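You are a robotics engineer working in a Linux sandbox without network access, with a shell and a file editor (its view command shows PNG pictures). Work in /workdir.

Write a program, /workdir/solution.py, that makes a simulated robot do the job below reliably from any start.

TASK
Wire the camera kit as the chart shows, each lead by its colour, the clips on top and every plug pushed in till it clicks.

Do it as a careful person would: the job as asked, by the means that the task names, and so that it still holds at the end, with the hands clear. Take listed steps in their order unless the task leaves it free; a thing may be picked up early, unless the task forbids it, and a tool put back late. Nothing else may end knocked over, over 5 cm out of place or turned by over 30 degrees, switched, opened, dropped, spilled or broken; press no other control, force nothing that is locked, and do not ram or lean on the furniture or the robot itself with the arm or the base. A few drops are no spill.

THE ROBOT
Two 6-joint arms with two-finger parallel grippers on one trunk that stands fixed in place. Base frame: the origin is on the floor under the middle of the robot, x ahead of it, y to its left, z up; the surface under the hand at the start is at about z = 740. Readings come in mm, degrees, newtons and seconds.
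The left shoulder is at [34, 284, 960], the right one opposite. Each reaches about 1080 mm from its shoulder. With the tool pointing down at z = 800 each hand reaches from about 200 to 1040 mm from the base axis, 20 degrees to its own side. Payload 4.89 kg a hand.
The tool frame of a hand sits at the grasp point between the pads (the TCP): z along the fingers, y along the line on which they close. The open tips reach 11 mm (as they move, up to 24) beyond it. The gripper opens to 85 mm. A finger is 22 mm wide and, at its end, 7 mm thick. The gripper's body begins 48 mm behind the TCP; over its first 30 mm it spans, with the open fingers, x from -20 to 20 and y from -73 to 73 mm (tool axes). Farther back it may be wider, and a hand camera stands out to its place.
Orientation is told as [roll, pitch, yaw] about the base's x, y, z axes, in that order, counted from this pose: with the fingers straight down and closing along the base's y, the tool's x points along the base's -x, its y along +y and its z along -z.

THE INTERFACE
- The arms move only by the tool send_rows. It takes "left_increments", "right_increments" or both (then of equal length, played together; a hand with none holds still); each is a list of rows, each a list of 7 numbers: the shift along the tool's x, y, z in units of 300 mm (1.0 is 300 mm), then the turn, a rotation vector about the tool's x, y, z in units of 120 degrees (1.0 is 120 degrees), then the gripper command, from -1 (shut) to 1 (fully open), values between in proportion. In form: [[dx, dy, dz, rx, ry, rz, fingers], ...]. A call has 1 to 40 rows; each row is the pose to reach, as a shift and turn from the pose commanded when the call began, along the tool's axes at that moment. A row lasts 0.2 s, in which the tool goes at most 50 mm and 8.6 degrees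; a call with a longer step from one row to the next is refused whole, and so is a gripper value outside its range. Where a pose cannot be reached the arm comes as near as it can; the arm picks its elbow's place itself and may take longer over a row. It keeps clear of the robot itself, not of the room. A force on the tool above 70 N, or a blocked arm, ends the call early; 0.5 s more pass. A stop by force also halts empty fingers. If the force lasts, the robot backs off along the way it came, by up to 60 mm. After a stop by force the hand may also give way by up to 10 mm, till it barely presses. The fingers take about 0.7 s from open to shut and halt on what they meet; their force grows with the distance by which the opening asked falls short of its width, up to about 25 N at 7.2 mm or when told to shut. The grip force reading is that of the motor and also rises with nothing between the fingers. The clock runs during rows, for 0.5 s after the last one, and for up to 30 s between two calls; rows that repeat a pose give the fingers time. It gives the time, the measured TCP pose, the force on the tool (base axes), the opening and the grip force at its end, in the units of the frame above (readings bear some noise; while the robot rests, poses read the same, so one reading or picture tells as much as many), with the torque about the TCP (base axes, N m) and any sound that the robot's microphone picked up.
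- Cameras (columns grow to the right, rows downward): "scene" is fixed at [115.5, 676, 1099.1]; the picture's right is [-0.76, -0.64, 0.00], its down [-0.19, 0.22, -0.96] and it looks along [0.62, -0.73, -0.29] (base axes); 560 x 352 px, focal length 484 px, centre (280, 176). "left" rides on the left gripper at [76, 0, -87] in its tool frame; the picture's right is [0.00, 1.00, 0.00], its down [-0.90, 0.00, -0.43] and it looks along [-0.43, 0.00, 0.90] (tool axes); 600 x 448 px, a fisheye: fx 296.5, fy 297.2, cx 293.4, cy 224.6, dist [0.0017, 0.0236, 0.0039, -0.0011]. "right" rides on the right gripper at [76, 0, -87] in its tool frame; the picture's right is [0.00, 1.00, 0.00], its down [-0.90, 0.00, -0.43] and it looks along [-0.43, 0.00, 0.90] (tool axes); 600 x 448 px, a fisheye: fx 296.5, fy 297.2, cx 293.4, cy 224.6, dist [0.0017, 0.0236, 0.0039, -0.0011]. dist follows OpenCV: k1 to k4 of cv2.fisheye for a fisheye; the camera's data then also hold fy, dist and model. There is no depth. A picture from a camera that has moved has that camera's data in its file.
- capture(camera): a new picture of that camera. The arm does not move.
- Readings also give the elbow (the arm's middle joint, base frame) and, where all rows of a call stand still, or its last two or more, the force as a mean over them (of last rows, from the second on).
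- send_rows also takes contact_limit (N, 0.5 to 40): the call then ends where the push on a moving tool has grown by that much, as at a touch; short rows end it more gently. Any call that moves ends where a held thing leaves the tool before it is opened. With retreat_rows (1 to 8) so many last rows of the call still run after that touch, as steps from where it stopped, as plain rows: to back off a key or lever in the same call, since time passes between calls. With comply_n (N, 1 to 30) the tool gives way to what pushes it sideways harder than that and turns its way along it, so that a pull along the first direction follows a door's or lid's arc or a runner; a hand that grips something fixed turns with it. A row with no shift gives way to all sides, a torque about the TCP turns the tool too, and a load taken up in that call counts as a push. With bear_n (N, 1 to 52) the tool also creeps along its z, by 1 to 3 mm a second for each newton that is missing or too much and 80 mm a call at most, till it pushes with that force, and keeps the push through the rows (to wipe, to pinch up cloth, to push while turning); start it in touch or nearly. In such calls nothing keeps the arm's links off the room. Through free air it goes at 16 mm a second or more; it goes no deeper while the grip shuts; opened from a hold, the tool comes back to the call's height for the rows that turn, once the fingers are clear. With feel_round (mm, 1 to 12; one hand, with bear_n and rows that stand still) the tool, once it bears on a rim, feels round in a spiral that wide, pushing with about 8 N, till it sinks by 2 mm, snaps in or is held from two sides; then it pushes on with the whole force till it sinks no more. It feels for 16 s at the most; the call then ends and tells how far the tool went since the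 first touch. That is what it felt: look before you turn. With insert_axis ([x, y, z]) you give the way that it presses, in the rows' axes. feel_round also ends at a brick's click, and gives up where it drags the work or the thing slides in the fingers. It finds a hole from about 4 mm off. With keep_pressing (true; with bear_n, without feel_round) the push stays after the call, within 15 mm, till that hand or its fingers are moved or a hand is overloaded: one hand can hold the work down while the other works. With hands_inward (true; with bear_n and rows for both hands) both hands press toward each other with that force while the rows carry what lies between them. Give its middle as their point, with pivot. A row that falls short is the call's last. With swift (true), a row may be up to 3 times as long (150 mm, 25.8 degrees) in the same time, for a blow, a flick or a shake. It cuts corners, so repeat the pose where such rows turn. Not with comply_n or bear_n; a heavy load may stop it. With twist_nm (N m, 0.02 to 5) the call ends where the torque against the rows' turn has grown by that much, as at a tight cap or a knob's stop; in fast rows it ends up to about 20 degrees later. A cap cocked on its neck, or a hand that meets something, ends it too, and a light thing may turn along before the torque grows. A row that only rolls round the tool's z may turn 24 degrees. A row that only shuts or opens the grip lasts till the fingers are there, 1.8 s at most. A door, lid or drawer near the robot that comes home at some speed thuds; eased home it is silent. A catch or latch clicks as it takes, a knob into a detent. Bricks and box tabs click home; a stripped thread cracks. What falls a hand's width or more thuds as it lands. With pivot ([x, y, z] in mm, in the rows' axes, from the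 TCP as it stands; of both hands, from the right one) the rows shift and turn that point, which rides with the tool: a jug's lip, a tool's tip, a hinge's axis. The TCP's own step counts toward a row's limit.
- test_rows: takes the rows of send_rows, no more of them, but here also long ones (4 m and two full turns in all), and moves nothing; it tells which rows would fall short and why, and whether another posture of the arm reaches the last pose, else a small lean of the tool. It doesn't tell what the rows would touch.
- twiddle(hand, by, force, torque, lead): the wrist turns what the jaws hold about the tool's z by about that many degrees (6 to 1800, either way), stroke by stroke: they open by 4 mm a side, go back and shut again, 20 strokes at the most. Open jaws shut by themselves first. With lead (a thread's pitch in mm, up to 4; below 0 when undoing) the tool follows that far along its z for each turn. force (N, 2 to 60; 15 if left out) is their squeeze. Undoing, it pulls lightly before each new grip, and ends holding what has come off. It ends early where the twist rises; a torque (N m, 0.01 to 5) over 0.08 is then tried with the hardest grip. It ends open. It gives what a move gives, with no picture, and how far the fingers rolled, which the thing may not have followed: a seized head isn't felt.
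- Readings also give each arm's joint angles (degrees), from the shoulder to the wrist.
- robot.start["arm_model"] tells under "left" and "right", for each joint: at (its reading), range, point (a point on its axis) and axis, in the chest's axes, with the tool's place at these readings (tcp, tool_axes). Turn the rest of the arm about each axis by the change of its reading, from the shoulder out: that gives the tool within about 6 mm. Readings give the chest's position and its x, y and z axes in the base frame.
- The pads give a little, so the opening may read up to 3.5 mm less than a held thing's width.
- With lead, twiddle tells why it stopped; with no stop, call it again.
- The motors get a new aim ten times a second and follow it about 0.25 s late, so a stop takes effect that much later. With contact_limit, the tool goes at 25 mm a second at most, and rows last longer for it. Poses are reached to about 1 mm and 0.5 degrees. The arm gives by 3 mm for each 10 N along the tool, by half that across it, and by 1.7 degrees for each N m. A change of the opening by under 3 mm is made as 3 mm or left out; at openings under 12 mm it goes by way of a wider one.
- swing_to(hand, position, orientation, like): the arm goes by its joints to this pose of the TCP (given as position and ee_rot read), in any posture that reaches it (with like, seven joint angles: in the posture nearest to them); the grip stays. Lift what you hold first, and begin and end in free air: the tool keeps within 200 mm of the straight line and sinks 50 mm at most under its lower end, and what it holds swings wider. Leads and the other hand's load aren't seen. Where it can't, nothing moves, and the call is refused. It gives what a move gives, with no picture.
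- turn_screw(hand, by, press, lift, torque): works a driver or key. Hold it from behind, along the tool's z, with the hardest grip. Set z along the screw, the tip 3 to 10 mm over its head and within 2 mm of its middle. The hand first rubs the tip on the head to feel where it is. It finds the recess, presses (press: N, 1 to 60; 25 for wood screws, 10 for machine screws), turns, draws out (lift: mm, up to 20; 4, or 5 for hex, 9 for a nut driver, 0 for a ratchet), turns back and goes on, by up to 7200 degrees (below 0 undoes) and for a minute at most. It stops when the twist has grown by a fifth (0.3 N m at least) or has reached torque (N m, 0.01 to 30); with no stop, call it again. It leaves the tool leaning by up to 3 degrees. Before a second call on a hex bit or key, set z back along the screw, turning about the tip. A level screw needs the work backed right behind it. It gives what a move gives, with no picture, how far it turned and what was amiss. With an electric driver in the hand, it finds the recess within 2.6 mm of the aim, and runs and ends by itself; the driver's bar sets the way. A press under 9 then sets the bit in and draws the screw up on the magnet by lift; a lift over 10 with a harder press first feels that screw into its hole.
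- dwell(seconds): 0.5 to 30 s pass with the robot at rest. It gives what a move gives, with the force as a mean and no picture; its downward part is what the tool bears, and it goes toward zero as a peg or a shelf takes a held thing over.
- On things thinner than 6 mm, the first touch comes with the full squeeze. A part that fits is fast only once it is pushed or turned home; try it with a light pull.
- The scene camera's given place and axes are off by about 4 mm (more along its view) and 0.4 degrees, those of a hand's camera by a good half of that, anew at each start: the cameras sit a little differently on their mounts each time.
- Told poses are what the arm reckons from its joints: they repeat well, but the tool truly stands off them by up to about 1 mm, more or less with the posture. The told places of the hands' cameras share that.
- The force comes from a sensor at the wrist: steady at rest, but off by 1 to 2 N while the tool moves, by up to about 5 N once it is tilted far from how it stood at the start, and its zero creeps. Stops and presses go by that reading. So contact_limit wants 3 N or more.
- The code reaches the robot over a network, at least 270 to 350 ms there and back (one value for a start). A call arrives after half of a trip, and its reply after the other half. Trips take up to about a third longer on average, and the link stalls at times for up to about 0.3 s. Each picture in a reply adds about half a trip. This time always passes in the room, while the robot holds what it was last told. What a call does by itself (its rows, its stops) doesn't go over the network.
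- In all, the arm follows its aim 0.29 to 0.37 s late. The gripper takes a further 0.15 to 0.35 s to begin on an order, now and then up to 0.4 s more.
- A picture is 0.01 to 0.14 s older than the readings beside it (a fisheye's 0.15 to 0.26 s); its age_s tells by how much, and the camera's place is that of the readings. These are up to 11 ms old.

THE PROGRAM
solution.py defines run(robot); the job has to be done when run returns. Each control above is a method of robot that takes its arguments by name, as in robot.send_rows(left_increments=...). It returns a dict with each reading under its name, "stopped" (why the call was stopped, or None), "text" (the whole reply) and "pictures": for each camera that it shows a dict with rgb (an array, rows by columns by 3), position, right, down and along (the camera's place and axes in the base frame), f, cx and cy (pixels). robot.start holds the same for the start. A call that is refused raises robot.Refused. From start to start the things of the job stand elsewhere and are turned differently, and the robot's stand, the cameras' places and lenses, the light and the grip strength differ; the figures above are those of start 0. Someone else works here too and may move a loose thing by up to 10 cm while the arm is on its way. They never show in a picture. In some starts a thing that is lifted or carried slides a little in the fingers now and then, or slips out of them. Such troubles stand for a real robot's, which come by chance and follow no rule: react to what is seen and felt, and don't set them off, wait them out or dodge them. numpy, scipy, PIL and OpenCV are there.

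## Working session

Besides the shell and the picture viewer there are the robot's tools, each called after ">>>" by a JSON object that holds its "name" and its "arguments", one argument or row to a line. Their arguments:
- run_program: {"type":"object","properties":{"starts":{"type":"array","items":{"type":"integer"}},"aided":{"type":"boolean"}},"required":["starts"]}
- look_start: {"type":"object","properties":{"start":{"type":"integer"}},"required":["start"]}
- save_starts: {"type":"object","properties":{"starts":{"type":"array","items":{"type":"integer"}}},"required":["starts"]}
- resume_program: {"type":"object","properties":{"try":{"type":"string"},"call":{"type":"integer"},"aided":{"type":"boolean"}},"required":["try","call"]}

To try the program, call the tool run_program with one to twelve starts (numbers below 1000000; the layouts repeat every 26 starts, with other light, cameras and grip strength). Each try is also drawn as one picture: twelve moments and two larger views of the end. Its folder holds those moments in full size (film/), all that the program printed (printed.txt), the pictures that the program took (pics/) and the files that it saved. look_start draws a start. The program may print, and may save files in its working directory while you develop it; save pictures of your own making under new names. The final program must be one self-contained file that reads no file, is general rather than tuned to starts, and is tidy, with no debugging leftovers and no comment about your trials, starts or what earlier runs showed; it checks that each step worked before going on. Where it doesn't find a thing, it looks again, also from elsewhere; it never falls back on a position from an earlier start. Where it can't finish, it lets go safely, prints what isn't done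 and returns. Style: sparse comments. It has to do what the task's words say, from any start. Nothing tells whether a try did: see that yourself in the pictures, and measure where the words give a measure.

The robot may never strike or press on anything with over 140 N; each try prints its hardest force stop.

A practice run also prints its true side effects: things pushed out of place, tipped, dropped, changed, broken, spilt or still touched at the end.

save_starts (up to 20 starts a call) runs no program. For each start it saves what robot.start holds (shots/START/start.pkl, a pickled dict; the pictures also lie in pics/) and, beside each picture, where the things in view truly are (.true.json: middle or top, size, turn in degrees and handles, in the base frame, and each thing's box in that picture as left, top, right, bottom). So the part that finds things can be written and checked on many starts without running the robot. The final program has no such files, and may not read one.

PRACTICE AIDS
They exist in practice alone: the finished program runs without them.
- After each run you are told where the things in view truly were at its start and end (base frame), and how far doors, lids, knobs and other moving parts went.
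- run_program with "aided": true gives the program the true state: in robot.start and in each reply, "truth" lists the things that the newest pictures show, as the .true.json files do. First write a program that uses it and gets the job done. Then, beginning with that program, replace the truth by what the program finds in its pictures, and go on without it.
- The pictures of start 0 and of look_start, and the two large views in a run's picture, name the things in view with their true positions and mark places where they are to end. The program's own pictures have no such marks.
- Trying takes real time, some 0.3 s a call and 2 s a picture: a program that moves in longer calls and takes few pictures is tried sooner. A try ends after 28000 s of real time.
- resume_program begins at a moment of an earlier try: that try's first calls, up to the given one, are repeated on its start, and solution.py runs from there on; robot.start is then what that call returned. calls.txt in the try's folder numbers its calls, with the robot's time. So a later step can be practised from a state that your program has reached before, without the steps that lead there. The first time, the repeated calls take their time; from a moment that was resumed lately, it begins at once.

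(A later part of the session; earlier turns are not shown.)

```bash
cd /workdir && cat src/c_kit.py src/d_plug.py src/z_log.py
```

```text
@dataclass(eq=False)
class Kit:
    """The row of devices: the foot of the front under port 1, and the way into the sockets."""
    origin: np.ndarray
    yaw: float

    def place(self, local):
        return self.origin + np.asarray(local, float) @ np.array([*heading(self.yaw), UP])

    def local(self, points):
        return (points - self.origin) @ np.array([*heading(self.yaw), UP]).T

    def socket(self, name, before=0.0):
        return self.place([-before, SOCKETS[name], SOCKET_HEIGHT])

    def on_worktop(self, points, margin=0.0):
        flat = self.local(points)[..., :2]
        in_the_row = (flat[..., 0] > -margin) & (flat[..., 1] > CASES[-1][0] - 15) & (flat[..., 1] < CASES[0][1] + 15)
        return np.all((flat > WORKTOP[0] + margin) & (flat < WORKTOP[1] - margin), axis=-1) & ~in_the_row

    def encloses(self, name, plug):
        """Whether a plug's nose is within a socket."""
        ahead, left, _ = self.local(plug.at)
        return plug.fresh and ahead > -22 and abs(left - SOCKETS[name]) < 6 and abs(wrap(plug.yaw - self.yaw)) < 12

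    def solids(self, plugged):
        """Boxes (low corner, high corner) in the kit's axes round the cases, domes and seated plugs."""
        boxes = [([0, right, 0], [depth, left, CASE_HEIGHT]) for right, left, depth, _, _ in CASES]
        for right, left, depth, _, _ in CASES[:3]:
            boxes.append(([4, right + 4, CASE_HEIGHT], [depth, left - 4, 66]))
            boxes.append(([11, right + 11, CASE_HEIGHT], [depth, left - 11, DOME_TOP]))
        boxes += [([-42, SOCKETS[name] - 7, SOCKET_HEIGHT - 7], [0, SOCKETS[name] + 7, SOCKET_HEIGHT + 9]) for name in plugged]
        return np.array(boxes, float)

    def hidden(self, plugged):
        """Point sets round what hides the table."""
        sets = []
        for low, high in self.solids(plugged):
            for right in np.arange(low[1] - 2, high[1] + 2, 45):
                sets.append(self.place(lattice([low[0] - 2, high[0] + 2], [right, min(right + 46, high[1] + 2)], [low[2], high[2] + 2])))
        for right in np.arange(-700, 600, 50):
            sets.append(self.place(lattice([90, 200, 400, 1000], [right, right + 52], [0, 60])))
        return sets

    def loop(self, colour):
        """The curve that a lead will lie in once both its plugs are in."""
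        first, second = (self.socket(name, 36) for name in CHART[colour])
        t = np.linspace(0, 1, 60)[:, None]
        curves = [first + (second - first) * t * t * (3 - 2 * t) - 3 * t * (1 - t) * bulge * heading(self.yaw)[0]
                  for bulge in range(100, 260, 5)]
        return min(curves, key=lambda curve: abs(apart(curve[1:], curve[:-1]).sum() - (LEAD - 40)))


def find_kit(views):
    """Matches the row's fronts, first by their colours along the foot, then by their edges."""
    step = 2.0
    plane = lattice(np.arange(560, 1080, step), np.arange(-900, 900, step), [TABLE])[:, :, 0]
    ahead, left = np.arange(-24, 24, step), np.arange(-500, 356, step)
    pattern = np.zeros((len(ahead), len(left), 2), np.float32)
    for right_end, left_end, _, light, blue in CASES:
        pattern[np.ix_(ahead > 1, (left > right_end) & (left < left_end))] = light, 2 * blue
    pattern -= pattern.mean((0, 1))

    looks = [np.dstack([v.light, 2 * (v.chroma[..., 1] - v.chroma[..., 0])]) for v in views]
    total, weight = 0.0, 1e-9
    for view, look in zip(views, looks):
        seen = view.sample(view.free, plane) > 0.99
        flat = view.sample(look, plane)
        near = (seen / np.linalg.norm(plane - view.origin, axis=2) ** 12 * 1e32)[..., None]
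        total, weight = total + near * (flat - np.median(flat[seen], axis=0)), weight + near
    match = cv2.matchTemplate((total / weight).astype(np.float32), pattern, cv2.TM_CCOEFF_NORMED)
    i, j = np.unravel_index(np.nanargmax(match), match.shape)
    if match[i, j] < 0.6:
        return None
    rough = plane[i, j] - [ahead[0], left[0], 0]

    inside, outside = [], []
    for right_end, left_end, _, _, _ in CASES:
        for y in np.arange(right_end + 5, left_end - 4, 6):
            inside += [(0, y, 4)]
            outside += [(-2, y, 0)]
        for z in (5, 9, 13):
            inside += [(0, right_end + 2, z), (0, left_end - 2, z)]
            outside += [(0, right_end - 2, z), (0, left_end + 2, z)]

    def contrast(kit):
        score = 0.0
        for view, look in zip(views, looks):
            a, b = kit.place([inside]), kit.place([outside])
            near = np.abs(a[..., 1] - view.origin[1]) < 330
            change = np.linalg.norm(view.sample(look, a) - view.sample(look, b), axis=-1)
            score += (np.minimum(change, 1.5) * view.sample(view.free, a) * near).sum()
        return score

    kit = Kit(rough, 0.0)
    for size in (2.0, 0.5):
        span = size * np.arange(-3, 4)
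        kit = max((Kit(kit.origin + [x, y, 0], kit.yaw + turn / 5) for x in span for y in span for turn in span[1:-1]), key=contrast)
    return kit


def find_socket(view, kit, name, expected):
    """Where the socket's dark mouth is, and its contrast (0 to 1); the height is taken as expected."""
    ahead, left = heading(kit.yaw)
    if name in CHART["black"]:
        angles = np.linspace(0, 2 * np.pi, 24, endpoint=False)
        outward = np.outer(np.cos(angles), left) + np.outer(np.sin(angles), UP)
        rim = 3.0 * outward
    else:
        rim, outward = [], []
        for side in (1, -1):
            rim += [t * left + side * 4.4 * UP for t in np.linspace(-5, 5, 8)]
            rim += [side * 6.2 * left + t * UP for t in np.linspace(-3.3, 3.3, 6)]
            outward += [side * UP] * 8 + [side * left] * 6
    gap = 0.55 * np.array(outward)
    span = np.arange(-7, 7.1, 0.2)
    spots = expected + lattice(span, span).reshape(-1, 1, 2) @ np.array([ahead, left])
    step = pixels(view.light, view.project(spots + rim + gap)) - pixels(view.light, view.project(spots + rim - gap))
    score = np.clip(step, -0.4, 0.4).mean(1) / 0.4
    return spots[score > 0.97 * score.max(), 0].mean(0) if score.max() > 0 else expected, score.max()


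@dataclass(eq=False)
class Shape:
    """A plug along its axis, from the point that the fingers take."""
    rear: float
    front: float
    tip: float
    half_width: float
    half_height: float
    keyed: bool

    def sections(self):
        """Level slices of the coloured parts: rear, front, half width, height."""
        h = self.half_height
        if self.keyed:
            body = [(self.rear, self.front, self.half_width, z) for z in np.linspace(0.7, 2 * h - 0.7, 4)]
        else:
            body = [(self.rear, self.front, h * np.cos(a), h + h * np.sin(a)) for a in np.radians([-60, -30, 0, 30, 60])]
        return body + [(self.rear - 5, self.rear + 3, 3.7, h), (self.rear - 10, self.rear, 3.0, h), (self.rear - 22, self.rear, 2.2, h)]


RJ45 = Shape(rear=-10.0, front=16.0, tip=28.5, half_width=7.0, half_height=6.0, keyed=True)
BARREL = Shape(rear=-11.0, front=17.0, tip=25.0, half_width=6.5, half_height=6.5, keyed=False)


def shape_of(colour):
    return BARREL if colour == "black" else RJ45


@dataclass(eq=False)
class Plug:
    colour: str
    at: np.ndarray
    yaw: float
    score: float = 0.0
    range: float = 0.0
    fresh: bool = False
    clip_side: int = 0


def silhouette(shape, spot, yaw, points, eye):
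    """Signed distance of points on a level plane from the plug's outline as seen from the eye."""
    ahead, left = heading(yaw)
    offset = points - spot
    lean = (spot - eye) / (eye[2] - spot[2])
    along, across = offset @ ahead, offset @ left
    distance = np.inf
    for rear, front, half, height in shape.sections():
        shift = lean * (TABLE + height - spot[2])
        a = np.abs(along - shift @ ahead - (rear + front) / 2) - (front - rear) / 2 + 1.5
        b = np.abs(across - shift @ left) - half + 1.5
        distance = np.minimum(distance, np.hypot(np.maximum(a, 0), np.maximum(b, 0)) + np.minimum(np.maximum(a, b), 0) - 1.5)
    return distance


def clip_side(view, origin, axes):
    """0 if a plug's pale clip is on top, -1 if it is on the right, 1 if on the left or underneath."""
    left = np.arange(-10, 10.1)
    front, rear = (view.sample(view.pallor, origin + lattice(ahead, left, [5.5])[:, :, 0] @ axes).mean(0) for ahead in ([12, 13, 14], [1, 3, 5]))
    rise = front - rear
    if rise[np.abs(left) <= 2].max() > 0.25:
        return 0
    return -1 if rise[left < -3].max() > max(0.35, rise[left > 3].max()) else 1


def fit_plug(view, colour, spot, known):
    """Fits the plug's outline to the colour map near a spot; known weighs the pixels that tell."""
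    shape = shape_of(colour)
    blur = max(0.5, np.linalg.norm(spot - view.origin) / 330)

    def drawn(at, yaw, points):
        return 1 / (1 + np.exp(np.clip(silhouette(shape, at, yaw, points, view.origin) / blur * 2, -30, 30)))

    def patch(at, yaw, size):
        ahead, left = heading(yaw)
        grid = lattice(np.arange(-30 - size, 27 + size), np.arange(-13 - size, 14 + size))
        return grid, at + grid @ np.array([ahead, left])

    best = (-np.inf,)
    for yaw in range(-180, 180, 12):
        _, points = patch(spot, yaw, 12)
        model = drawn(spot, yaw, patch(spot, yaw, 0)[1]).astype(np.float32)
        signed = (2 * view.sample(view.maps[colour], points) - 0.8) * view.sample(known, points)
        match = cv2.matchTemplate(signed, model - 0.25, cv2.TM_CCORR)
        i, j = np.unravel_index(match.argmax(), match.shape)
        best = max(best, (match[i, j], yaw, tuple(points[i + 30, j + 13])))
    yaw, at = float(best[1]), np.array(best[2])

    for _ in range(2):
        grid, points = patch(at, yaw, 0)
        seen, weight = view.sample(view.maps[colour], points), view.sample(known, points)
        if shape.keyed:
            lean = (at - view.origin) / (view.origin[2] - at[2]) * 7 @ np.array(heading(yaw)).T
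            weight = weight * ~((grid[..., 0] - lean[0] > shape.front - 10) & (np.abs(grid[..., 1] - lean[1]) < 3.8))
        fit = least_squares(lambda q: ((drawn(at + [q[0], q[1], 0], yaw + q[2], points) - seen) * weight).ravel(),
                            np.zeros(3), loss="soft_l1", f_scale=0.4, max_nfev=12)
        at, yaw = at + [fit.x[0], fit.x[1], 0], yaw + fit.x[2]
    model = drawn(at, yaw, points)
    shared = (np.minimum(model, seen) * weight).sum()
    missing, extra = (np.maximum(model - seen, 0) * weight).sum(), (np.maximum(seen - model, 0) * weight).sum()
    score = shared / (shared + missing + 0.5 * extra + 0.2 * (model * (1 - weight)).sum() + 1e-6)

    def along_axis(ahead, left, up):
        return at + lattice(ahead, left, [up])[:, :, 0] @ np.array([*heading(yaw), UP])

    nose = along_axis(np.arange(shape.front + 2, shape.tip + 1), [-2, -1, 0, 1, 2], 2.0 * shape.keyed)
    if shape.keyed:
        shine = ramp(view.sample(view.white, nose).mean(), 0.1, 0.5)
    else:
        body = np.median(view.sample(view.light, along_axis([-4, 0, 4], [-3, 0, 3], 0.0)))
        shine = ramp(view.sample(view.light, nose).max() - body, 0.25, 0.5)
    shine = max(shine, 0.5 * (1 - view.sample(known, nose).mean()))
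    side = clip_side(view, at, np.array([*heading(yaw), UP])) if shape.keyed else 0
    return Plug(colour, at, wrap(yaw), score * (0.75 + 0.25 * shine), np.linalg.norm(at - view.origin), True, side)


def find_plugs(view, colour, kit):
    """The loose plugs of one colour in a view, best first."""
    height = view.origin[2] - TABLE
    span = np.arange(-1, 1, 1.5 / min(1.4 * height, 520)) * min(1.4 * height, 520)
    plane = view.origin * [1, 1, 0] + lattice(span, span, [TABLE + shape_of(colour).half_height])[:, :, 0]
    crowded = cv2.blur(view.sample(view.things, plane), (35, 35)) > 0.6 * cv2.blur(view.sample(view.free, plane), (35, 35))
    usable = ~crowded & (apart(plane, view.origin) < 1.4 * height) & kit.on_worktop(plane, -15)
    known = (view.free * (1 - cv2.dilate(view.others(colour), np.ones((3, 3))))).astype(np.float32)
    window = disk(9).astype(np.float32) / disk(9).sum()
    mass = cv2.filter2D(view.sample(view.maps[colour] * known, plane) * usable, -1, window)
    mass /= np.maximum(cv2.filter2D(view.sample(known, plane), -1, window), 0.6)
    plugs = []
    for _ in range(8):
        if mass.max() < 0.55 or sum(plug.score > 0.8 for plug in plugs) == 2:
            break
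        i, j = np.unravel_index(mass.argmax(), mass.shape)
        cv2.circle(mass, (int(j), int(i)), 10, 0.0, -1)
        fit = fit_plug(view, colour, plane[i, j], known)
        rivals = [plug for plug in plugs if apart(plug.at, fit.at) < 12]
        if fit.score > max([0.6] + [plug.score for plug in rivals]):
            plugs = [plug for plug in plugs if plug not in rivals] + [fit]
    return sorted(plugs, key=lambda plug: -plug.score)[:2]


def straight(start, end, way, count):
    """Samples of an edge and of its mirror image, each with the way across it."""
    return [[point * mirror, np.multiply(way, mirror)] for point in np.linspace(start, end, count) for mirror in ([1, 1, 1], [1, -1, 1])]


def rounded(x, radius, angles):
    return [[(x, radius * np.sin(a), radius * np.cos(a)), (0, np.sin(a), np.cos(a))] for a in np.radians(angles)]


# The edges that the hand's camera sees on a plug between the pads.
HELD_EDGES = {
    RJ45: np.array(straight((28.5, 1, 3), (28.5, 4.6, 3), (1, 0, 0), 3) + straight((16, 3.9, 5), (16, 5.6, 5), (1, 0, 0), 3)
                   + straight((9.3, 0.3, 7), (9.3, 1.7, 7), (1, 0, 0), 3) + straight((11, 2.8, 6.8), (14, 2.8, 6.4), (0, 1, 0), 2)
                   + straight((-10, 4.9, -6), (-10, 6, -6), (1, 0, 0), 2) + straight((-10, 1, 6), (-10, 5, 6), (1, 0, 0), 2)
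                   + straight((-16, 3.4, 0), (-19, 3.1, 0), (0, 1, 0), 2) + straight((-22, 2.2, 0), (-24, 2.2, 0), (0, 1, 0), 1)
                   + rounded(-20, 3, [-35, -12, 12, 35])),
    BARREL: np.array(rounded(25, 1.7, [-50, -25, 0, 25, 50]) + straight((23, 1.6, 0), (24.3, 1.6, 0), (0, 1, 0), 2)
                     + rounded(16, 6.5, [-45, -30, -8, 0, 8, 30, 45]) + rounded(-12, 6.5, [-30, -10, 10, 30])
                     + straight((-17, 3.1, 0), (-20, 2.6, 0), (0, 1, 0), 3) + straight((-22.5, 2.1, 0), (-24, 2.1, 0), (0, 1, 0), 2)
                     + rounded(-20.7, 2.7, [-35, -12, 12, 35])),
}


def fit_held(view, shape, origin, axes):
    """A held plug's origin and axes (rows), how far its nose has dipped from the pose expected, and the match (0 to 1)."""
    logs = np.log(cv2.GaussianBlur(view.picture["rgb"].astype(np.float32), (0, 0), 0.6) + 12)
    points, ways = HELD_EDGES[shape].transpose(1, 0, 2)

    def middle(pose):
        """The picture hardly tells the height; a plug that dips has lain nose down on the table, so it sits higher."""
        return origin + (pose[..., :3] + 0.3 * np.maximum(pose[..., 3:], 0) * UP) @ axes

    def drawn(pose, points):
        c, s = np.cos(np.radians(pose[..., 3:])), np.sin(np.radians(pose[..., 3:]))
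        x, y, z = points.T
        return view.project(middle(pose)[..., None, :] + np.stack(np.broadcast_arrays(c * x + s * z, y, c * z - s * x), -1) @ axes)

    def contrast(uv, gap):
        sides = [cv2.remap(logs, (uv + side * gap).astype(np.float32), None, cv2.INTER_LINEAR) for side in (1, -1)]
        return np.linalg.norm(sides[0] - sides[1], axis=-1)

    normal = drawn(np.zeros(4), points + 0.1 * ways) - drawn(np.zeros(4), points)
    normal /= np.linalg.norm(normal, axis=1, keepdims=True)
    poses = lattice(np.arange(-9, 9.1, 0.5), np.arange(-0.8, 0.9, 0.4), [-1, 0, 1, 2], np.arange(-14, 19, 1.5)).reshape(-1, 4)
    match = np.sqrt(np.minimum(contrast(drawn(poses, points), 0.9 * normal) / 0.8, 1)).mean(1)
    best = (match - 0.003 * np.sum((poses / [3.0, 1.0, 0.8, 6.0]) ** 2, 1)).argmax()
    pose = poses[best]
    steps = np.arange(-1.6, 1.61, 0.1)
    for _ in range(2):
        across = drawn(pose, points)[:, None] + steps[:, None] * normal[:, None]
        rise = contrast(across, 0.7 * normal[:, None])
        edges = across[np.arange(len(points)), rise.argmax(1)]
        weight = ramp(rise.max(1), 0.04, 0.25) * (np.abs(steps[rise.argmax(1)]) < 1.55)
        pose = least_squares(lambda q: np.append(((drawn(q, points) - edges) * normal).sum(1) * weight, q / [5.0, 1.7, 0.33, 10.0]),
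                             pose, loss="soft_l1", f_scale=0.4).x
    dipped = Rotation.from_euler("y", pose[3], degrees=True).as_matrix().T @ axes
    return middle(pose), dipped, pose[3], match[best]


def colour_held(view, origin, axes):
    """The colour of the plug between the pads."""
    spine = origin + lattice(np.arange(-22, 4), [-1.5, 0, 1.5], [3.0])[:, :, 0] @ axes
    shares = {name: view.sample(image, spine).mean() for name, image in view.unmasked.items()} | {"black": 0.35}
    return max(shares, key=shares.get)




_run = run
def run(robot):
    import pickle, time, traceback
    log = []
    def strip(r):
        r = dict(r)
        if r.get("pictures"):
            r["pictures"] = {k: {a: b for a, b in p.items() if a != "rgb"} for k, p in r["pictures"].items()}
        return r
    class Spy:
        start = robot.start
        Refused = robot.Refused
        def __getattr__(self, name):
            def call(**kw):
                t = time.time()
                if log and log[-1][2].get('t', 0) > 900:
                    raise SystemExit('debug cap')
                r = getattr(robot, name)(**kw)
                log.append((name, kw, strip(r), time.time() - t))
                return r
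            return call
    import builtins
    def say(*a):
        with open("say.txt", "a") as f:
            builtins.print(f"[{len(log)}]", *a, file=f)
        if "not done" in str(a[0]) or a[0] == "real":
            builtins.print(*a)
    globals()["print"] = say
    t0 = time.time()
    try:
        _run(Spy())
    except SystemExit:
        say('not done: debug cap')
    finally:
        pickle.dump((strip(robot.start), log), open("log.pkl", "wb"))
        say("real", round(time.time() - t0), "in calls", round(sum(x[3] for x in log)), "pictures", sum(x[0] == "capture" for x in log), round(sum(x[3] for x in log if x[0] == "capture")))
```

```bash
cd /workdir && cat sm.py lg.py rp.py t13.py; ls; ls runs | tail -30
```

```text
"""Summary of runs by their debug prints."""
import glob, re, sys, pickle, numpy as np
for d in sorted(sum((glob.glob('runs/'+a+'*') for a in sys.argv[1:]),[]), key=lambda d:(d[5:8], int(d.split('start')[1]))):
    t=open(d+'/say.txt').read(); st,log=pickle.load(open(d+'/log.pkl','rb'))
    heard=[str(x[2].get('heard')) for x in log if x[2].get('heard')]
    n=lambda p: len(re.findall(p,t))
    stops=[x[2]['stopped'].split(': ')[-1][:30] for x in log if x[2].get('stopped') and 'as was asked' not in x[2]['stopped']]
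    print(d[5:], 't', round(max(x[2].get('t',0) for x in log)), 'steps', n(r'\] order'), 'shift', n('pull plan'), 'stopped', n('pull stopped'), 'nopull', n('no pull'), 'nohold', n('no hold'), 'gone', n('gone'), 'carryfail', n('carry failed'), 'looks', n('nose moved'), 'first', n(r'in 0 0.9'), 'retry', n(r'  in ')-n(r'in 0 0.9'), 'tilt', n(r'home -?[36]'), 'press', n(r'\] press'), 'heard', {h:heard.count(h) for h in set(heard)}, set(stops) or '', 'NOT DONE' if 'not done' in t else '')
import pickle, sys, numpy as np
def load(run): return pickle.load(open(f'runs/{run}/log.pkl','rb'))
def show(run, a, b, colour=None):
    st, log = load(run)
    for i in range(a-1, min(b, len(log))):
        name, kw, r, t = log[i]
        side = 'left' if 'left_increments' in kw else 'right' if 'right_increments' in kw else kw.get('camera', kw.get('hand','left'))
        if name == 'capture':
            s = ''
            for th in r.get('truth', []):
                if 'plug' in th['name'] and (colour is None or colour in th['name']):
                    s += f" {th['name']} {th.get('centre')} {th.get('yaw')} t{th.get('tilt')};"
            print(i+1, name, side, s)
        else:
            n = len(kw.get(side+'_increments', []))
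            print(i+1, name, side, n, {k:v for k,v in kw.items() if 'incre' not in k}, 't', r.get('t'), r.get(side+'_position'), r.get(side+'_ee_rot'), 'F', r.get(side+'_force'), 'T', r.get(side+'_wrist_torque'), 'w', r.get(side+'_gripper_width'), r.get('heard'), '|', r.get('stopped'))
if __name__ == '__main__':
    show(sys.argv[1], int(sys.argv[2]), int(sys.argv[3]), sys.argv[4] if len(sys.argv) > 4 else None)
"""Offline replay helpers: pictures of a run by call number."""
import glob, pickle, re, cv2, numpy as np
exec(''.join(open(f).read() for f in sorted(glob.glob('/workdir/src/[a-y]_*.py'))))
import lib
def rgb(path): return cv2.imread(path)[:, :, ::-1].copy()
class Run:
    def __init__(s, name):
        s.name = name; d = f'/workdir/runs/{name}'
        s.start, s.log = pickle.load(open(d + '/log.pkl', 'rb'))
        files = [f for f in sorted(glob.glob(d + '/pics/*.png')) if '/000_' not in f]
        calls = [i + 1 for i, x in enumerate(s.log) if x[0] == 'capture']
        s.files = dict(zip(calls, files)); s.calls = calls
        for c in s.start['pictures']: s.start['pictures'][c]['rgb'] = rgb(f'{d}/pics/000_{c}.png')
        s.hands = {}
        for side in ('left', 'right'):
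            s.hands[side] = Hand(s, side, [])
        s._kit = None
    def capture(s, camera):
        r = dict(s.log[s.cur - 1][2]); r['pictures'] = {camera: dict(r['pictures'][camera], rgb=rgb(s.files[s.cur]))}
        return r
    def view(s, call):
        s.cur = call; side = s.log[call - 1][1]['camera']
        return s.hands[side].look()
    def truth(s, call): return s.log[call - 1][2].get('truth', [])
    @property
    def kit(s):
        if s._kit is None: s._kit = find_kit([s.view(c) for c in s.calls[:2]])
        return s._kit
def sheet(ims, cols, path, labels=None):
    ims = [np.ascontiguousarray(i) for i in ims]
    if labels:
        for i, l in zip(ims, labels): cv2.putText(i, str(l), (4, 16), 0, .55, (255, 255, 255), 3); cv2.putText(i, str(l), (4, 16), 0, .55, (0, 0, 0), 1)
    while len(ims) % cols: ims.append(np.zeros_like(ims[0]))
    lib.save(path, np.vstack([np.hstack(ims[i:i + cols]) for i in range(0, len(ims), cols)]))
if __name__ == '__main__':
    import sys
    ims = []; lab = []
    for a in sys.argv[1:]:
        n, cs = a.split(':'); r = Run(n)
        for c in cs.split(','):
            ims.append(rgb(r.files[int(c)])[::-1, ::-1]); lab.append(f'{n} {c}')
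    sheet(ims, 2 if len(ims) < 5 else 3, 'v/s.png', lab)
"""Offline: plan a shift for every loose plug after some captures."""
from rp import *
import sys, time
for a in sys.argv[1:]:
    n,_,cs=a.partition(':'); r=Run(n); r.Refused=Exception; job=Job(r); job.kit=r.kit; job.surface=Surface(job.kit)
    for c in ([int(x) for x in cs.split(',')] if cs else r.calls[:4]): job.note(r.view(c))
    for colour in CHART:
        for p,s in job.pair_up(colour, job.loose[colour]):
            t=time.time(); job.plan_shift(p,s); job.viewpoint(p.at,p.yaw); print('    ',s,job.kit.local(p.at).round(), round(time.time()-t,1))
__pycache__
base.py
build.sh
cal.py
crop.py
dbg.py
ds.py
ds2.py
ev.py
ev2.py
ev3.py
ev4.py
geo.py
inhand.py
lg.py
lib.py
mont.py
old
pics
rp.py
runs
seq.py
shots
show.py
sm.py
solution.py
src
start0
t1.py
t10.py
t11.py
t12.py
t13.py
t14.py
t15.py
t16.py
t17.py
t18.py
t19.py
t2.py
t3.py
t4.py
t5.py
t6.py
t7.py
t8.py
t9.py
tbl.py
top.py
v
015_start3
015_start5
015_start6
015_start7
015_start8
015_start9
016_start16
016_start17
016_start18
016_start19
016_start20
016_start21
016_start22
016_start23
016_start24
016_start25
016_start3
016_start6
017_start23
017_start26
017_start27
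017_start28
017_start30
017_start31
017_start33
017_start34
017_start35
017_start36
017_start37
017_start38
```

```bash
cd /workdir && python3 sm.py 017; sed -n 1,400p runs/017_start34/say.txt | cut -c1-200 | grep -v "^\[[0-9]*\] order" | sed -n 30,150p
```

```text
017_start23 t 547 steps 12 shift 1 stopped 0 nopull 0 nohold 0 gone 0 carryfail 0 looks 11 first 10 retry 0 tilt 0 press 0 heard {'snap': 10}  
017_start26 t 517 steps 11 shift 1 stopped 0 nopull 0 nohold 0 gone 0 carryfail 0 looks 10 first 10 retry 0 tilt 0 press 0 heard {'snap': 10}  
017_start27 t 651 steps 21 shift 6 stopped 0 nopull 5 nohold 3 gone 0 carryfail 0 looks 10 first 10 retry 0 tilt 0 press 0 heard {'snap': 10}  
017_start28 t 900 steps 28 shift 3 stopped 1 nopull 10 nohold 3 gone 0 carryfail 0 looks 14 first 12 retry 12 tilt 12 press 0 heard {'snap': 9}  NOT DONE
017_start30 t 686 steps 19 shift 4 stopped 0 nopull 0 nohold 0 gone 0 carryfail 0 looks 15 first 10 retry 0 tilt 0 press 0 heard {'snap': 10}  
017_start31 t 424 steps 10 shift 0 stopped 0 nopull 0 nohold 0 gone 0 carryfail 0 looks 10 first 10 retry 0 tilt 0 press 0 heard {'snap': 10}  
017_start33 t 502 steps 11 shift 1 stopped 0 nopull 0 nohold 0 gone 0 carryfail 0 looks 10 first 10 retry 2 tilt 0 press 0 heard {'snap': 10}  
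017_start34 t 900 steps 38 shift 13 stopped 2 nopull 13 nohold 6 gone 0 carryfail 0 looks 10 first 10 retry 5 tilt 0 press 1 heard {'pop': 1, 'snap': 9}  NOT DONE
017_start35 t 502 steps 11 shift 1 stopped 0 nopull 0 nohold 0 gone 0 carryfail 0 looks 10 first 10 retry 0 tilt 0 press 0 heard {'snap': 10}  
017_start36 t 436 steps 10 shift 0 stopped 0 nopull 0 nohold 0 gone 0 carryfail 0 looks 11 first 10 retry 0 tilt 0 press 0 heard {'snap': 10}  
017_start37 t 457 steps 10 shift 0 stopped 0 nopull 0 nohold 0 gone 0 carryfail 0 looks 11 first 10 retry 0 tilt 0 press 0 heard {'snap': 10}  
017_start38 t 479 steps 12 shift 2 stopped 0 nopull 0 nohold 1 gone 0 carryfail 0 looks 10 first 10 retry 0 tilt 0 press 0 heard {'snap': 10}  
[86] green 2 [('TILL', [-165.0, 59.0], 12, 0.79, 2)]
[88]   close [-164.4   57.9] 11 0.84 [247. 373.] None
[88]   no pull
[90] green 3 [('TILL', [-164.0, 58.0], 12, 0.79, 2)]
[92]   close [-164.3   57.8] 11 0.84 [246. 376.] None
[92]   no pull
[94] green 4 [('TILL', [-164.0, 58.0], 12, 0.79, 2)]
[96]   close [-164.5   57.7] 11 0.83 [247. 375.] None
[96]   no pull
[98] green 5 [('TILL', [-165.0, 58.0], 13, 0.78, 2)]
[100]   close [-164.6   58. ] 11 0.84 [252. 378.] None
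[100]   pull plan green [-143.   62.] 11 [102.  26.] back -22 turn -11 raised True cost 1.17 15
[102]   no hold 8.9 20.2
[105]   hooked [ 3.1 -1.8 -2.2] 93
[108] green 6 [('TILL', [-163.0, 60.0], 13, 0.78, 2)]
[110]   close [-163.1   60. ] 13 0.83 [252. 403.] None
[110]   pull plan green [-142.   65.] 13 [102.  24.] back -22 turn 0 raised True cost 3.63 15
[113]   take 5.0 14.0
[121] green 7 [('TILL', [-61.0, 83.0], 14, 0.88, 0)]
[123]   close [-61.5  83.8] 12 0.86 [0. 0.] ('left', 0, np.False_, -5.0)
[123]   pull plan green [-61.  84.] 12 [ 0. 30.] back 0 turn -13 raised False cost 0.57 120
[127]   take 0.2 14.4
[138] blue 0 [('UPLINK', [-86.0, -181.0], 24, 0.88, 0), ('RECORDER', [-34.0, -299.0], 24, 0.9, 0)]
[140]   close [ -84.1 -181.6] 23 0.89 [0. 0.] ('right', 0, np.False_, -5.0)
[144]   take -0.2 14.0
[146]   nose moved [ 1.9 -0.  -2.1] dip -0.4 match 0.8 socket [-2.4 -1.   0. ] 0.99 True 0.7
[148]   in 0 0.9 5.3 [-9.   0.5  1.3] []
[149]   home 0 [11.2  0.2  1.3] [-30.9  -1.8   4.6] ['snap']
[155] blue 0 [('RECORDER', [-37.0, -298.0], -1, 0.79, 0)]
[157]   close [ -31.5 -295.6] 1 0.86 [0. 0.] ('right', 0, np.False_, -5.0)
[161]   take -0.3 14.0
[163]   nose moved [ 1.  0. -1.] dip -0.4 match 0.8 socket [-2.2  1.   0. ] 0.98 True 0.62
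[165]   in 0 0.9 1.1 [-0.5  0.   0.1] []
[167]   in 0 3 6.3 [-5.7 -0.4 -4. ] []
[168]   home 0 [13.1  0.4  0.4] [-26.6  -2.9   1.4] ['snap']
[174] green 8 [('TILL', [-60.0, 116.0], 13, 0.88, 0)]
[177]   close [-58.8 115.1] 14 0.88 [0. 0.] ('left', 0, np.False_, -5.0)
[181]   take 0.0 14.0
[183]   nose moved [-0.8 -0.  -0.3] dip -0.1 match 0.71 socket [-2.7 -0.6  0. ] 1.0 True 0.82
[185]   in 0 0.9 6.6 [-3.2 -0.7 -1.4] []
[186]   home 0 [13.8 -0.3 -0.1] [-22.6   2.3   2.3] ['snap']
[193] black 0 [('SUPPLY', [-106.0, -408.0], 6, 0.83, 0), ('DC IN', [-119.0, -281.0], 6, 0.82, 0)]
[195]   close [-105.8 -408.2] 6 0.9 [0. 0.] ('right', 0, np.False_, -5.0)
[199]   take 0.0 13.0
[201]   nose moved [ 0.5 -0.1 -0.2] dip -0.7 match 0.66 socket [-1.3  1.4  0. ] 1.0 True 0.45
[203]   in 0 0.9 3.6 [-1.3 -0.2 -0.6] []
[204]   home 0 [8.6 0.  0.1] [-3.3 -0.7 -2.6] ['snap']
[209] black 0 [('DC IN', [-117.0, -278.0], 15, 0.82, 0)]
[211]   close [-116.5 -278.4] 14 0.91 [0. 0.] ('right', 0, np.False_, -5.0)
[215]   take -0.3 13.0
[217]   nose moved [-0.3 -0.1 -0.3] dip -1.8 match 0.69 socket [-2.4  0.4  0. ] 1.0 True 0.64
[219]   in 0 0.9 4.1 [-1.  -0.6  0.7] []
[220]   home 0 [ 9.3  0.  -0.1] [-1.  -0.7 -0.9] ['snap']
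[228] yellow 1 [('YARD', [-184.0, 169.0], 14, 0.88, 2), ('port 2', [-114.0, 85.0], 26, 0.88, 1)]
[230]   close [-113.8   86.2] 29 0.89 [  0. 161.] ('left', 0, np.True_, -5.0)
[233]   take 5.0 14.4
[235]   nose moved [ 0.3  0.1 -4.3] dip -2.8 match 0.83 socket [-1.9  0.3  0. ] 1.0 True 0.71
[237]   in 0 0.9 0.1 [-0.8 -0.1  2.3] []
[239]   in 0 3 1.2 [-0.1  0.  -0.6] []
[241]   in 0 -1.5 -1.8 [-1.3  0.1  0.1] []
[243]   in 2.5 0.9 -1.8 [-0.7 -0.5  0.2] []
[245]   in -2.5 0.9 -1.7 [-1.  -0.6  0.3] []
[255] yellow 2 [('YARD', [-178.0, 169.0], 46, 0.87, 0), ('port 2', [-51.0, -21.0], -19, 0.86, 2)]
[257]   close [-178.2  168.6] 46 0.86 [0. 0.] ('left', 0, np.False_, -5.0)
[261]   take 0.2 14.0
[263]   nose moved [-1.7 -0.1 -0.8] dip 0.4 match 0.77 socket [-3.4  0.6  0. ] 1.0 True 0.78
[265]   in 0 0.9 6.5 [-4.6 -0.2 -0.1] []
[266]   home 0 [12.9 -0.2  0.4] [-27.    1.5   5. ] ['snap']
[272] yellow 0 [('port 2', [-52.0, -17.0], -13, 0.87, 2)]
[274]   close [-52.3 -15. ] -16 0.85 [  0. 151.] None
[274]   no pull
[276] yellow 1 [('port 2', [-52.0, -15.0], -16, 0.85, 2)]
[278]   close [-52.3 -15. ] -16 0.85 [  0. 141.] None
[278]   no pull
[280] yellow 2 [('port 2', [-52.0, -15.0], -16, 0.85, 2)]
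[282]   close [-52.3 -15. ] -16 0.85 [  0. 141.] None
[282]   no pull
[284] yellow 3 [('port 2', [-52.0, -15.0], -16, 0.85, 2)]
[286]   close [-52.3 -15. ] -16 0.85 [  0. 141.] None
[286]   no pull
[288] yellow 4 [('port 2', [-52.0, -15.0], -16, 0.85, 2)]
[290]   close [-52.3 -15. ] -16 0.85 [  0. 141.] None
[290]   no pull
[292] yellow 5 [('port 2', [-52.0, -15.0], -16, 0.85, 2)]
[294]   close [-52.3 -15. ] -16 0.85 [  0. 143.] None
[294]   no pull
[296] yellow 6 [('port 2', [-52.0, -15.0], -16, 0.85, 2)]
[298]   close [-52.3 -15. ] -16 0.85 [  0. 143.] None
[298]   no pull
[300] yellow 7 [('port 2', [-52.0, -15.0], -16, 0.85, 2)]
[302]   close [-51.8 -15.9] -12 0.83 [  0. 143.] None
[302]   no pull
[304] yellow 8 [('port 2', [-52.0, -16.0], -12, 0.83, 2)]
[306]   close [-51.8 -15.9] -12 0.83 [  0. 143.] None
[306]   pull plan yellow [-104.    0.] -25 [-12. -30.] back 55 turn 0 raised False cost 1.58 105
[308]   cable [-104.    0.] -25 1.0 59
[312]   take 0.4 3.6
[313]   pull stopped [ 1.9 -0.6  0.1]
[320] yellow 9 [('port 2', [-55.0, -14.0], -13, 0.88, 2)]
[322]   close [-55.3 -12. ] -16 0.86 [  0. 149.] None
[322]   pull plan yellow [-98.   1.] -24 [ -8. -42.] back 45 turn 16 raised False cost 0.95 135
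[324]   cable [-98.   1.] -24 1.0 18
[328]   take 0.3 3.6
[329]   pull stopped [-2.3 -0.7 -0.2]
[336] yellow 10 [('port 2', [-58.0, -13.0], -19, 0.86, 2)]
[338]   close [-58.9 -10.7] -20 0.85 [  0. 155.] None
[338]   pull plan yellow [-101.    6.] -24 [ -2. -38.] back 45 turn 10 raised False cost 1.36 135
[340]   cable [-101.    6.] -24 1.0 29
[344]   take 0.0 3.2
[359] press port 1 0.0 [-24.6   0.   25.5] False []
[365] red 0 [('port 1', [-34.0, -31.0], -19, 0.87, 2)]
[367]   close [-34.4 -28.5] -21 0.85 [  1. 116.] ('left', 0, np.True_, -5.0)
[369]   no hold 10.3 20.5
[374] red 1 [('port 1', [-35.0, -30.0], -19, 0.88, 2)]
[376]   close [-35.4 -28.4] -21 0.86 [ 12. 118.] None
[376]   pull plan red [-35. -28.] -21 [-24.  42.] back 0 turn 21 raised True cost 2.7 70
[378]   no hold 12.7 20.5
[383] red 2 [('port 1', [-36.0, -29.0], -19, 0.88, 1)]
[385]   close [-35.7 -28.2] -21 0.86 [ 13. 122.] None
[385]   pull plan red [-28. -31.] -21 [-24.  43.] back -8 turn 11 raised True cost 4.44 69
[387]   no hold 8.3 20.5
```

```bash
cd /workdir && cat runs/017_start28/say.txt | cut -c1-200 | grep -v "^\[[0-9]*\] order" | sed -n 60,190p; python3 lg.py 017_start28 286 296 | cut -c1-420
```

```text
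[146]   pull plan yellow [-98.  16.] -46 [-72.  -6.] back 65 turn 0 raised False cost 3.42 96
[148]   cable [-98.  16.] -46 1.0 58
[152]   take 1.6 4.3
[153]   pull stopped [2.8 0.  0.4]
[169] yellow 9 [('port 2', [-68.0, 190.0], -180, 0.0, 2)]
[169]   close [-68. 190.] -180 0.0 [0. 0.] None
[169]   pull plan yellow [-143.  150.] 16 [-30. -60.] back 160.0 turn 0 raised False cost 4.99 10
[172]   cable [-140.  140.] 20 0.85 0
[176]   take -0.5 0.0
[176]   no hold -0.5 0.0
[181] yellow 10 [('port 2', [-51.0, -28.0], -29, 0.68, 0)]
[183]   close [-53.2 -28. ] -31 0.78 [0. 0.] ('left', 0, np.False_, -5.0)
[187]   take -0.9 18.7
[187]   no hold -0.9 18.7
[193] black 0 [('SUPPLY', [-198.0, -400.0], -6, 0.84, 0), ('DC IN', [-193.0, -271.0], 1, 0.85, 0)]
[195]   close [-197.4 -400.2] -6 0.91 [0. 0.] ('right', 0, np.False_, -5.0)
[199]   take 0.2 12.9
[201]   nose moved [ 0.8 -0.1 -0.4] dip -1.2 match 0.7 socket [-2.1  0.2  0. ] 1.0 True 0.44
[203]   in 0 0.9 3.8 [-0.6  0.  -0.2] []
[204]   home 0 [ 9.2 -0.2 -0.1] [-1.1 -0.3 -0.9] ['snap']
[209] black 0 [('DC IN', [-183.0, -259.0], 43, 0.83, 0)]
[211]   close [-182.9 -259.1] 42 0.92 [0. 0.] ('right', 0, np.False_, -5.0)
[215]   take 0.1 12.9
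[217]   nose moved [ 0.5 -0.  -0.3] dip -1.6 match 0.72 socket [-0.9 -0.8  0. ] 1.0 True 0.6
[219]   in 0 0.9 4.1 [ 0.7  0.2 -0.6] []
[220]   home 0 [ 9.6 -0.  -0.4] [ 1.2  0.2 -1.8] ['snap']
[225] blue 0 [('UPLINK', [-246.0, -107.0], 34, 0.68, 0), ('RECORDER', [-165.0, -207.0], 34, 0.86, 1)]
[227]   close [-237.6 -101.2] 35 0.89 [0. 0.] ('right', 0, np.False_, -5.0)
[231]   take 0.0 14.0
[233]   nose moved [ 0.9  0.2 -1.9] dip -0.9 match 0.81 socket [-1.3 -2.2  0. ] 0.99 True 0.69
[235]   in 0 0.9 5.9 [-6.7 -1.2  1.1] []
[236]   home 0 [12.   0.7  1.2] [-25.7  -4.8   5.1] ['snap']
[242] blue 0 [('RECORDER', [-162.0, -207.0], 22, 0.84, 1)]
[244]   close [-160.7 -206.4] 24 0.86 [ 0. 89.] ('right', 0, np.True_, -5.0)
[247]   take 5.0 14.0
[249]   nose moved [ 1.2  0.1 -1.4] dip -0.3 match 0.81 socket [-1.1 -0.1  0. ] 0.95 True 0.61
[251]   in 0 0.9 5.8 [-7.3 -1.2  1.7] []
[252]   home 0 [11.9  0.1  0.9] [-26.3  -2.5   5.3] ['snap']
[268] yellow 11 [('port 2', [-68.0, 190.0], -180, 0.0, 2)]
[268]   close [-68. 190.] -180 0.0 [0. 0.] None
[268]   no pull
[280] yellow 12 [('port 2', [-68.0, 190.0], -180, 0.0, 2)]
[280]   close [-68. 190.] -180 0.0 [0. 0.] None
[280]   no pull
[283] yellow 13 [('port 2', [-54.0, -26.0], -32, 0.7, 2)]
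[285]   close [-51.1 -27.6] -28 0.79 [0. 1.] None
[285]   pull plan yellow [-51. -28.] -28 [-24. -18.] back 0 turn 28 raised False cost 0.65 146
[289]   take -0.8 18.7
[289]   no hold -0.8 18.7
[294] yellow 14 [('port 2', [-51.0, -28.0], -28, 0.79, 2)]
[296]   close [-55.3 -32.5] -33 0.8 [0. 0.] ('left', 0, np.False_, -5.0)
[300]   take -1.0 13.3
[302]   nose moved [-3.  -0.4 -5.2] dip -6.0 match 0.55 socket [-2.9 -0.   0. ] 0.97 True 0.74
[304]   in 0 0.9 4.9 [-8.3  1.6  1.4] []
[305]   home 0 [5.  0.1 0.1] [-3.6 -0.3 -0.8] []
[307]   in 0 3 5.3 [-1.8  0.6 -0.3] []
[308]   home 0 [ 5.4 -0.3  2. ] [-1.3  0.3 -1.2] []
[310]   in 0 -1.5 4.7 [-1.1  0.3  0.4] []
[311]   home 0 [ 4.8  0.3 -2.4] [-1.7  0.3 -0.1] []
[313]   in 2.5 0.9 5.0 [-1.3  0.1 -0.3] []
[314]   home 0 [5.1 1.8 1. ] [-2.5  0.   0.6] []
[316]   in -2.5 0.9 5.1 [-1.2  0.2 -0.6] []
[317]   home 0 [ 5.2 -2.7  0.7] [-1.9  0.4 -0.4] []
[334] yellow 15 [('port 2', [-68.0, 190.0], -180, 0.0, 2)]
[334]   close [-68. 190.] -180 0.0 [0. 0.] None
[334]   no pull
[337] yellow 16 [('port 2', [-56.0, -29.0], -27, 0.82, 0)]
[339]   close [-54.4 -29.3] -27 0.84 [0. 0.] ('left', 0, np.False_, -5.0)
[343]   take -0.7 12.9
[345]   nose moved [-3.4 -0.3 -4.8] dip -6.3 match 0.59 socket [-3.  -0.4  0. ] 0.89 True 0.89
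[347]   in 0 0.9 6.2 [-5.5  0.2  1.2] []
[348]   home 0 [6.2 0.2 0.9] [-3.6 -0.5  1.7] []
[350]   home -3.5 [5.7 0.3 0.9] [-4.2 -0.9  1. ] []
[352]   in 0 3 6.7 [-4.6  0.2  0.3] []
[353]   home 0 [6.9 0.5 3.2] [-2.3 -0.1 -0.2] []
[355]   home -3.5 [6.1 0.1 3.5] [-3.4 -0.2  0.8] []
[357]   home 3.5 [7.1 0.  2.4] [-2.   0.2  1.5] []
[359]   home -6 [5.8 0.2 2.8] [-2.7 -0.1 -0.3] []
[361]   in 0 -1.5 5.5 [-0.7  0.  -0.6] []
[362]   home 0 [ 5.6  0.2 -1.4] [-1.9 -0.1  0. ] []
[364]   in 2.5 0.9 5.9 [-6.7  0.3  0.6] []
[365]   home 0 [6.2 2.  0.7] [-2.7 -0.3  0.1] []
[367]   home -3.5 [5.6 2.3 1. ] [-4.6 -0.7  0.8] []
[369]   in -2.5 0.9 6.2 [-7.1  2.2  1.1] []
[370]   home 0 [ 6.3 -2.7  0.9] [-3.1 -0.3  1. ] []
[372]   home -3.5 [ 5.7 -2.3  1.2] [-4.1 -1.3  0.7] []
[380] yellow 17 [('port 2', [-58.0, -28.0], -26, 0.83, 0)]
[382]   close [-56.3 -29.2] -28 0.86 [0. 0.] ('left', 0, np.False_, -5.0)
[386]   take -0.7 13.3
[388]   nose moved [-4.5  0.6 -4. ] dip -5.9 match 0.59 socket [-3.3 -0.4  0. ] 0.91 True 0.84
[390]   in 0 0.9 6.3 [-5.9  0.5  1.3] []
[391]   home 0 [6.3 0.6 0.5] [-3.8 -0.4  1.1] []
[393]   home -3.5 [5.8 0.9 0.5] [-4.1 -0.9  1.8] []
[395]   in 0 3 6.7 [-4.  -0.1 -0.1] []
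[396]   home 0 [6.8 0.  2.5] [-4.6 -0.2  2.3] []
[398]   home -3.5 [6.3 0.9 3.2] [-2.   0.3  0.3] []
[400]   home 3.5 [7.  0.1 2.6] [-1.7  0.7 -0.6] []
[402]   home -6 [6.  0.1 3.6] [-4.2 -0.5  1.3] []
[404]   in 0 -1.5 5.8 [-8.7  1.   1.5] []
[405]   home 0 [ 5.8 -0.3 -1.8] [-4.  -0.5  1.6] []
[407]   in 2.5 0.9 6.2 [-6.3  1.7  0.2] []
[408]   home 0 [6.3 2.5 0.1] [-2.6  0.3  1.1] []
[410]   home -3.5 [6.  2.9 0.8] [-3.8  1.7  1.3] []
[412]   in -2.5 0.9 6.4 [-6.7  0.4  1.3] []
[413]   home 0 [ 6.4 -2.2  1.3] [-3.5 -0.4  1.2] []
[415]   home -3.5 [ 6.  -2.1  1. ] [-2.9 -0.1  0.8] []
[422] not done: debug cap
[422] real 2237 in calls 2112 pictures 88 254
286 send_rows left 4 {} t 641.5 [729.0, 68.2, 783.5] [0.2, 0.0, -28.5] F [0.1, -0.4, 0.3] T [0.06, 0.07, -0.01] w 19.9 None | None
287 send_rows left 7 {'contact_limit': 5} t 644.0 [729.1, 68.1, 763.5] [0.1, 0.0, -28.5] F [0.1, 0.1, 0.7] T [-0.03, 0.02, 0.01] w 19.9 None | stopped in row 7 (left hand): the force on the tool changed by as much as was asked; the commanded pose now lies on the row's line, as far along as the tool got
288 send_rows left 1 {} t 645.2 [728.5, 67.6, 764.6] [0.2, 0.0, -28.0] F [-0.3, 0.1, 0.0] T [-0.02, -0.03, 0.01] w 19.9 None | None
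289 send_rows left 1 {} t 646.8 [728.8, 67.7, 764.4] [-0.2, 0.0, -28.0] F [-0.5, 0.1, 1.8] T [0.01, -0.06, 0.0] w 18.7 None | None
290 send_rows left 1 {} t 648.6 [728.8, 67.7, 764.3] [-0.2, 0.0, -28.0] F [-0.2, 0.0, 0.0] T [0.01, 0.0, -0.01] w 20.3 None | None
291 send_rows left 2 {} t 650.0 [728.7, 67.7, 799.2] [-0.1, 0.0, -28.0] F [0.2, 0.0, -0.4] T [0.0, 0.04, 0.0] w 20.3 None | None
292 send_rows left 3 {} t 651.6 [728.7, 67.9, 851.1] [-0.1, 0.0, -28.0] F [0.0, -0.1, -0.4] T [0.02, 0.02, 0.0] w 20.3 None | None
293 send_rows left 7 {} t 654.0 [599.6, 176.2, 1043.2] [0.0, -0.3, 0.0] F [0.1, -0.6, -0.7] T [0.09, 0.04, 0.0] w 20.3 None | None
294 capture left  red plug [769.0, 390.0, 766.0] -90.0 t90; red plug [768.0, 95.0, 766.0] -92.0 t91; yellow plug [767.0, 284.0, 766.0] -85.0 t89; yellow plug [728.0, 59.0, 750.0] -130.0 t87; green plug [769.0, 180.0, 766.0] -90.0 t90; green plug [769.0, 8.0, 766.0] -90.0 t90; blue plug [769.0, -23.0, 766.0] -90.0 t90; blue plug [769.0, -155.0, 766.0] -90.0 t90; black plug [767.0, -58.0, 766.0] -90.0 t90; black plug [
295 send_rows left 6 {} t 657.5 [736.0, 63.9, 876.1] [0.2, -4.8, -28.0] F [-0.4, -0.3, -0.4] T [0.02, -0.05, 0.01] w 20.3 None | None
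296 capture left  red plug [769.0, 390.0, 766.0] -90.0 t90; red plug [768.0, 95.0, 766.0] -92.0 t91; yellow plug [767.0, 284.0, 766.0] -85.0 t89; yellow plug [728.0, 59.0, 750.0] -130.0 t87; green plug [769.0, 180.0, 766.0] -90.0 t90; green plug [769.0, 8.0, 766.0] -90.0 t90; blue plug [769.0, -23.0, 766.0] -90.0 t90; blue plug [769.0, -155.0, 766.0] -90.0 t90; black plug [767.0, -58.0, 766.0] -90.0 t90; black plug [
```

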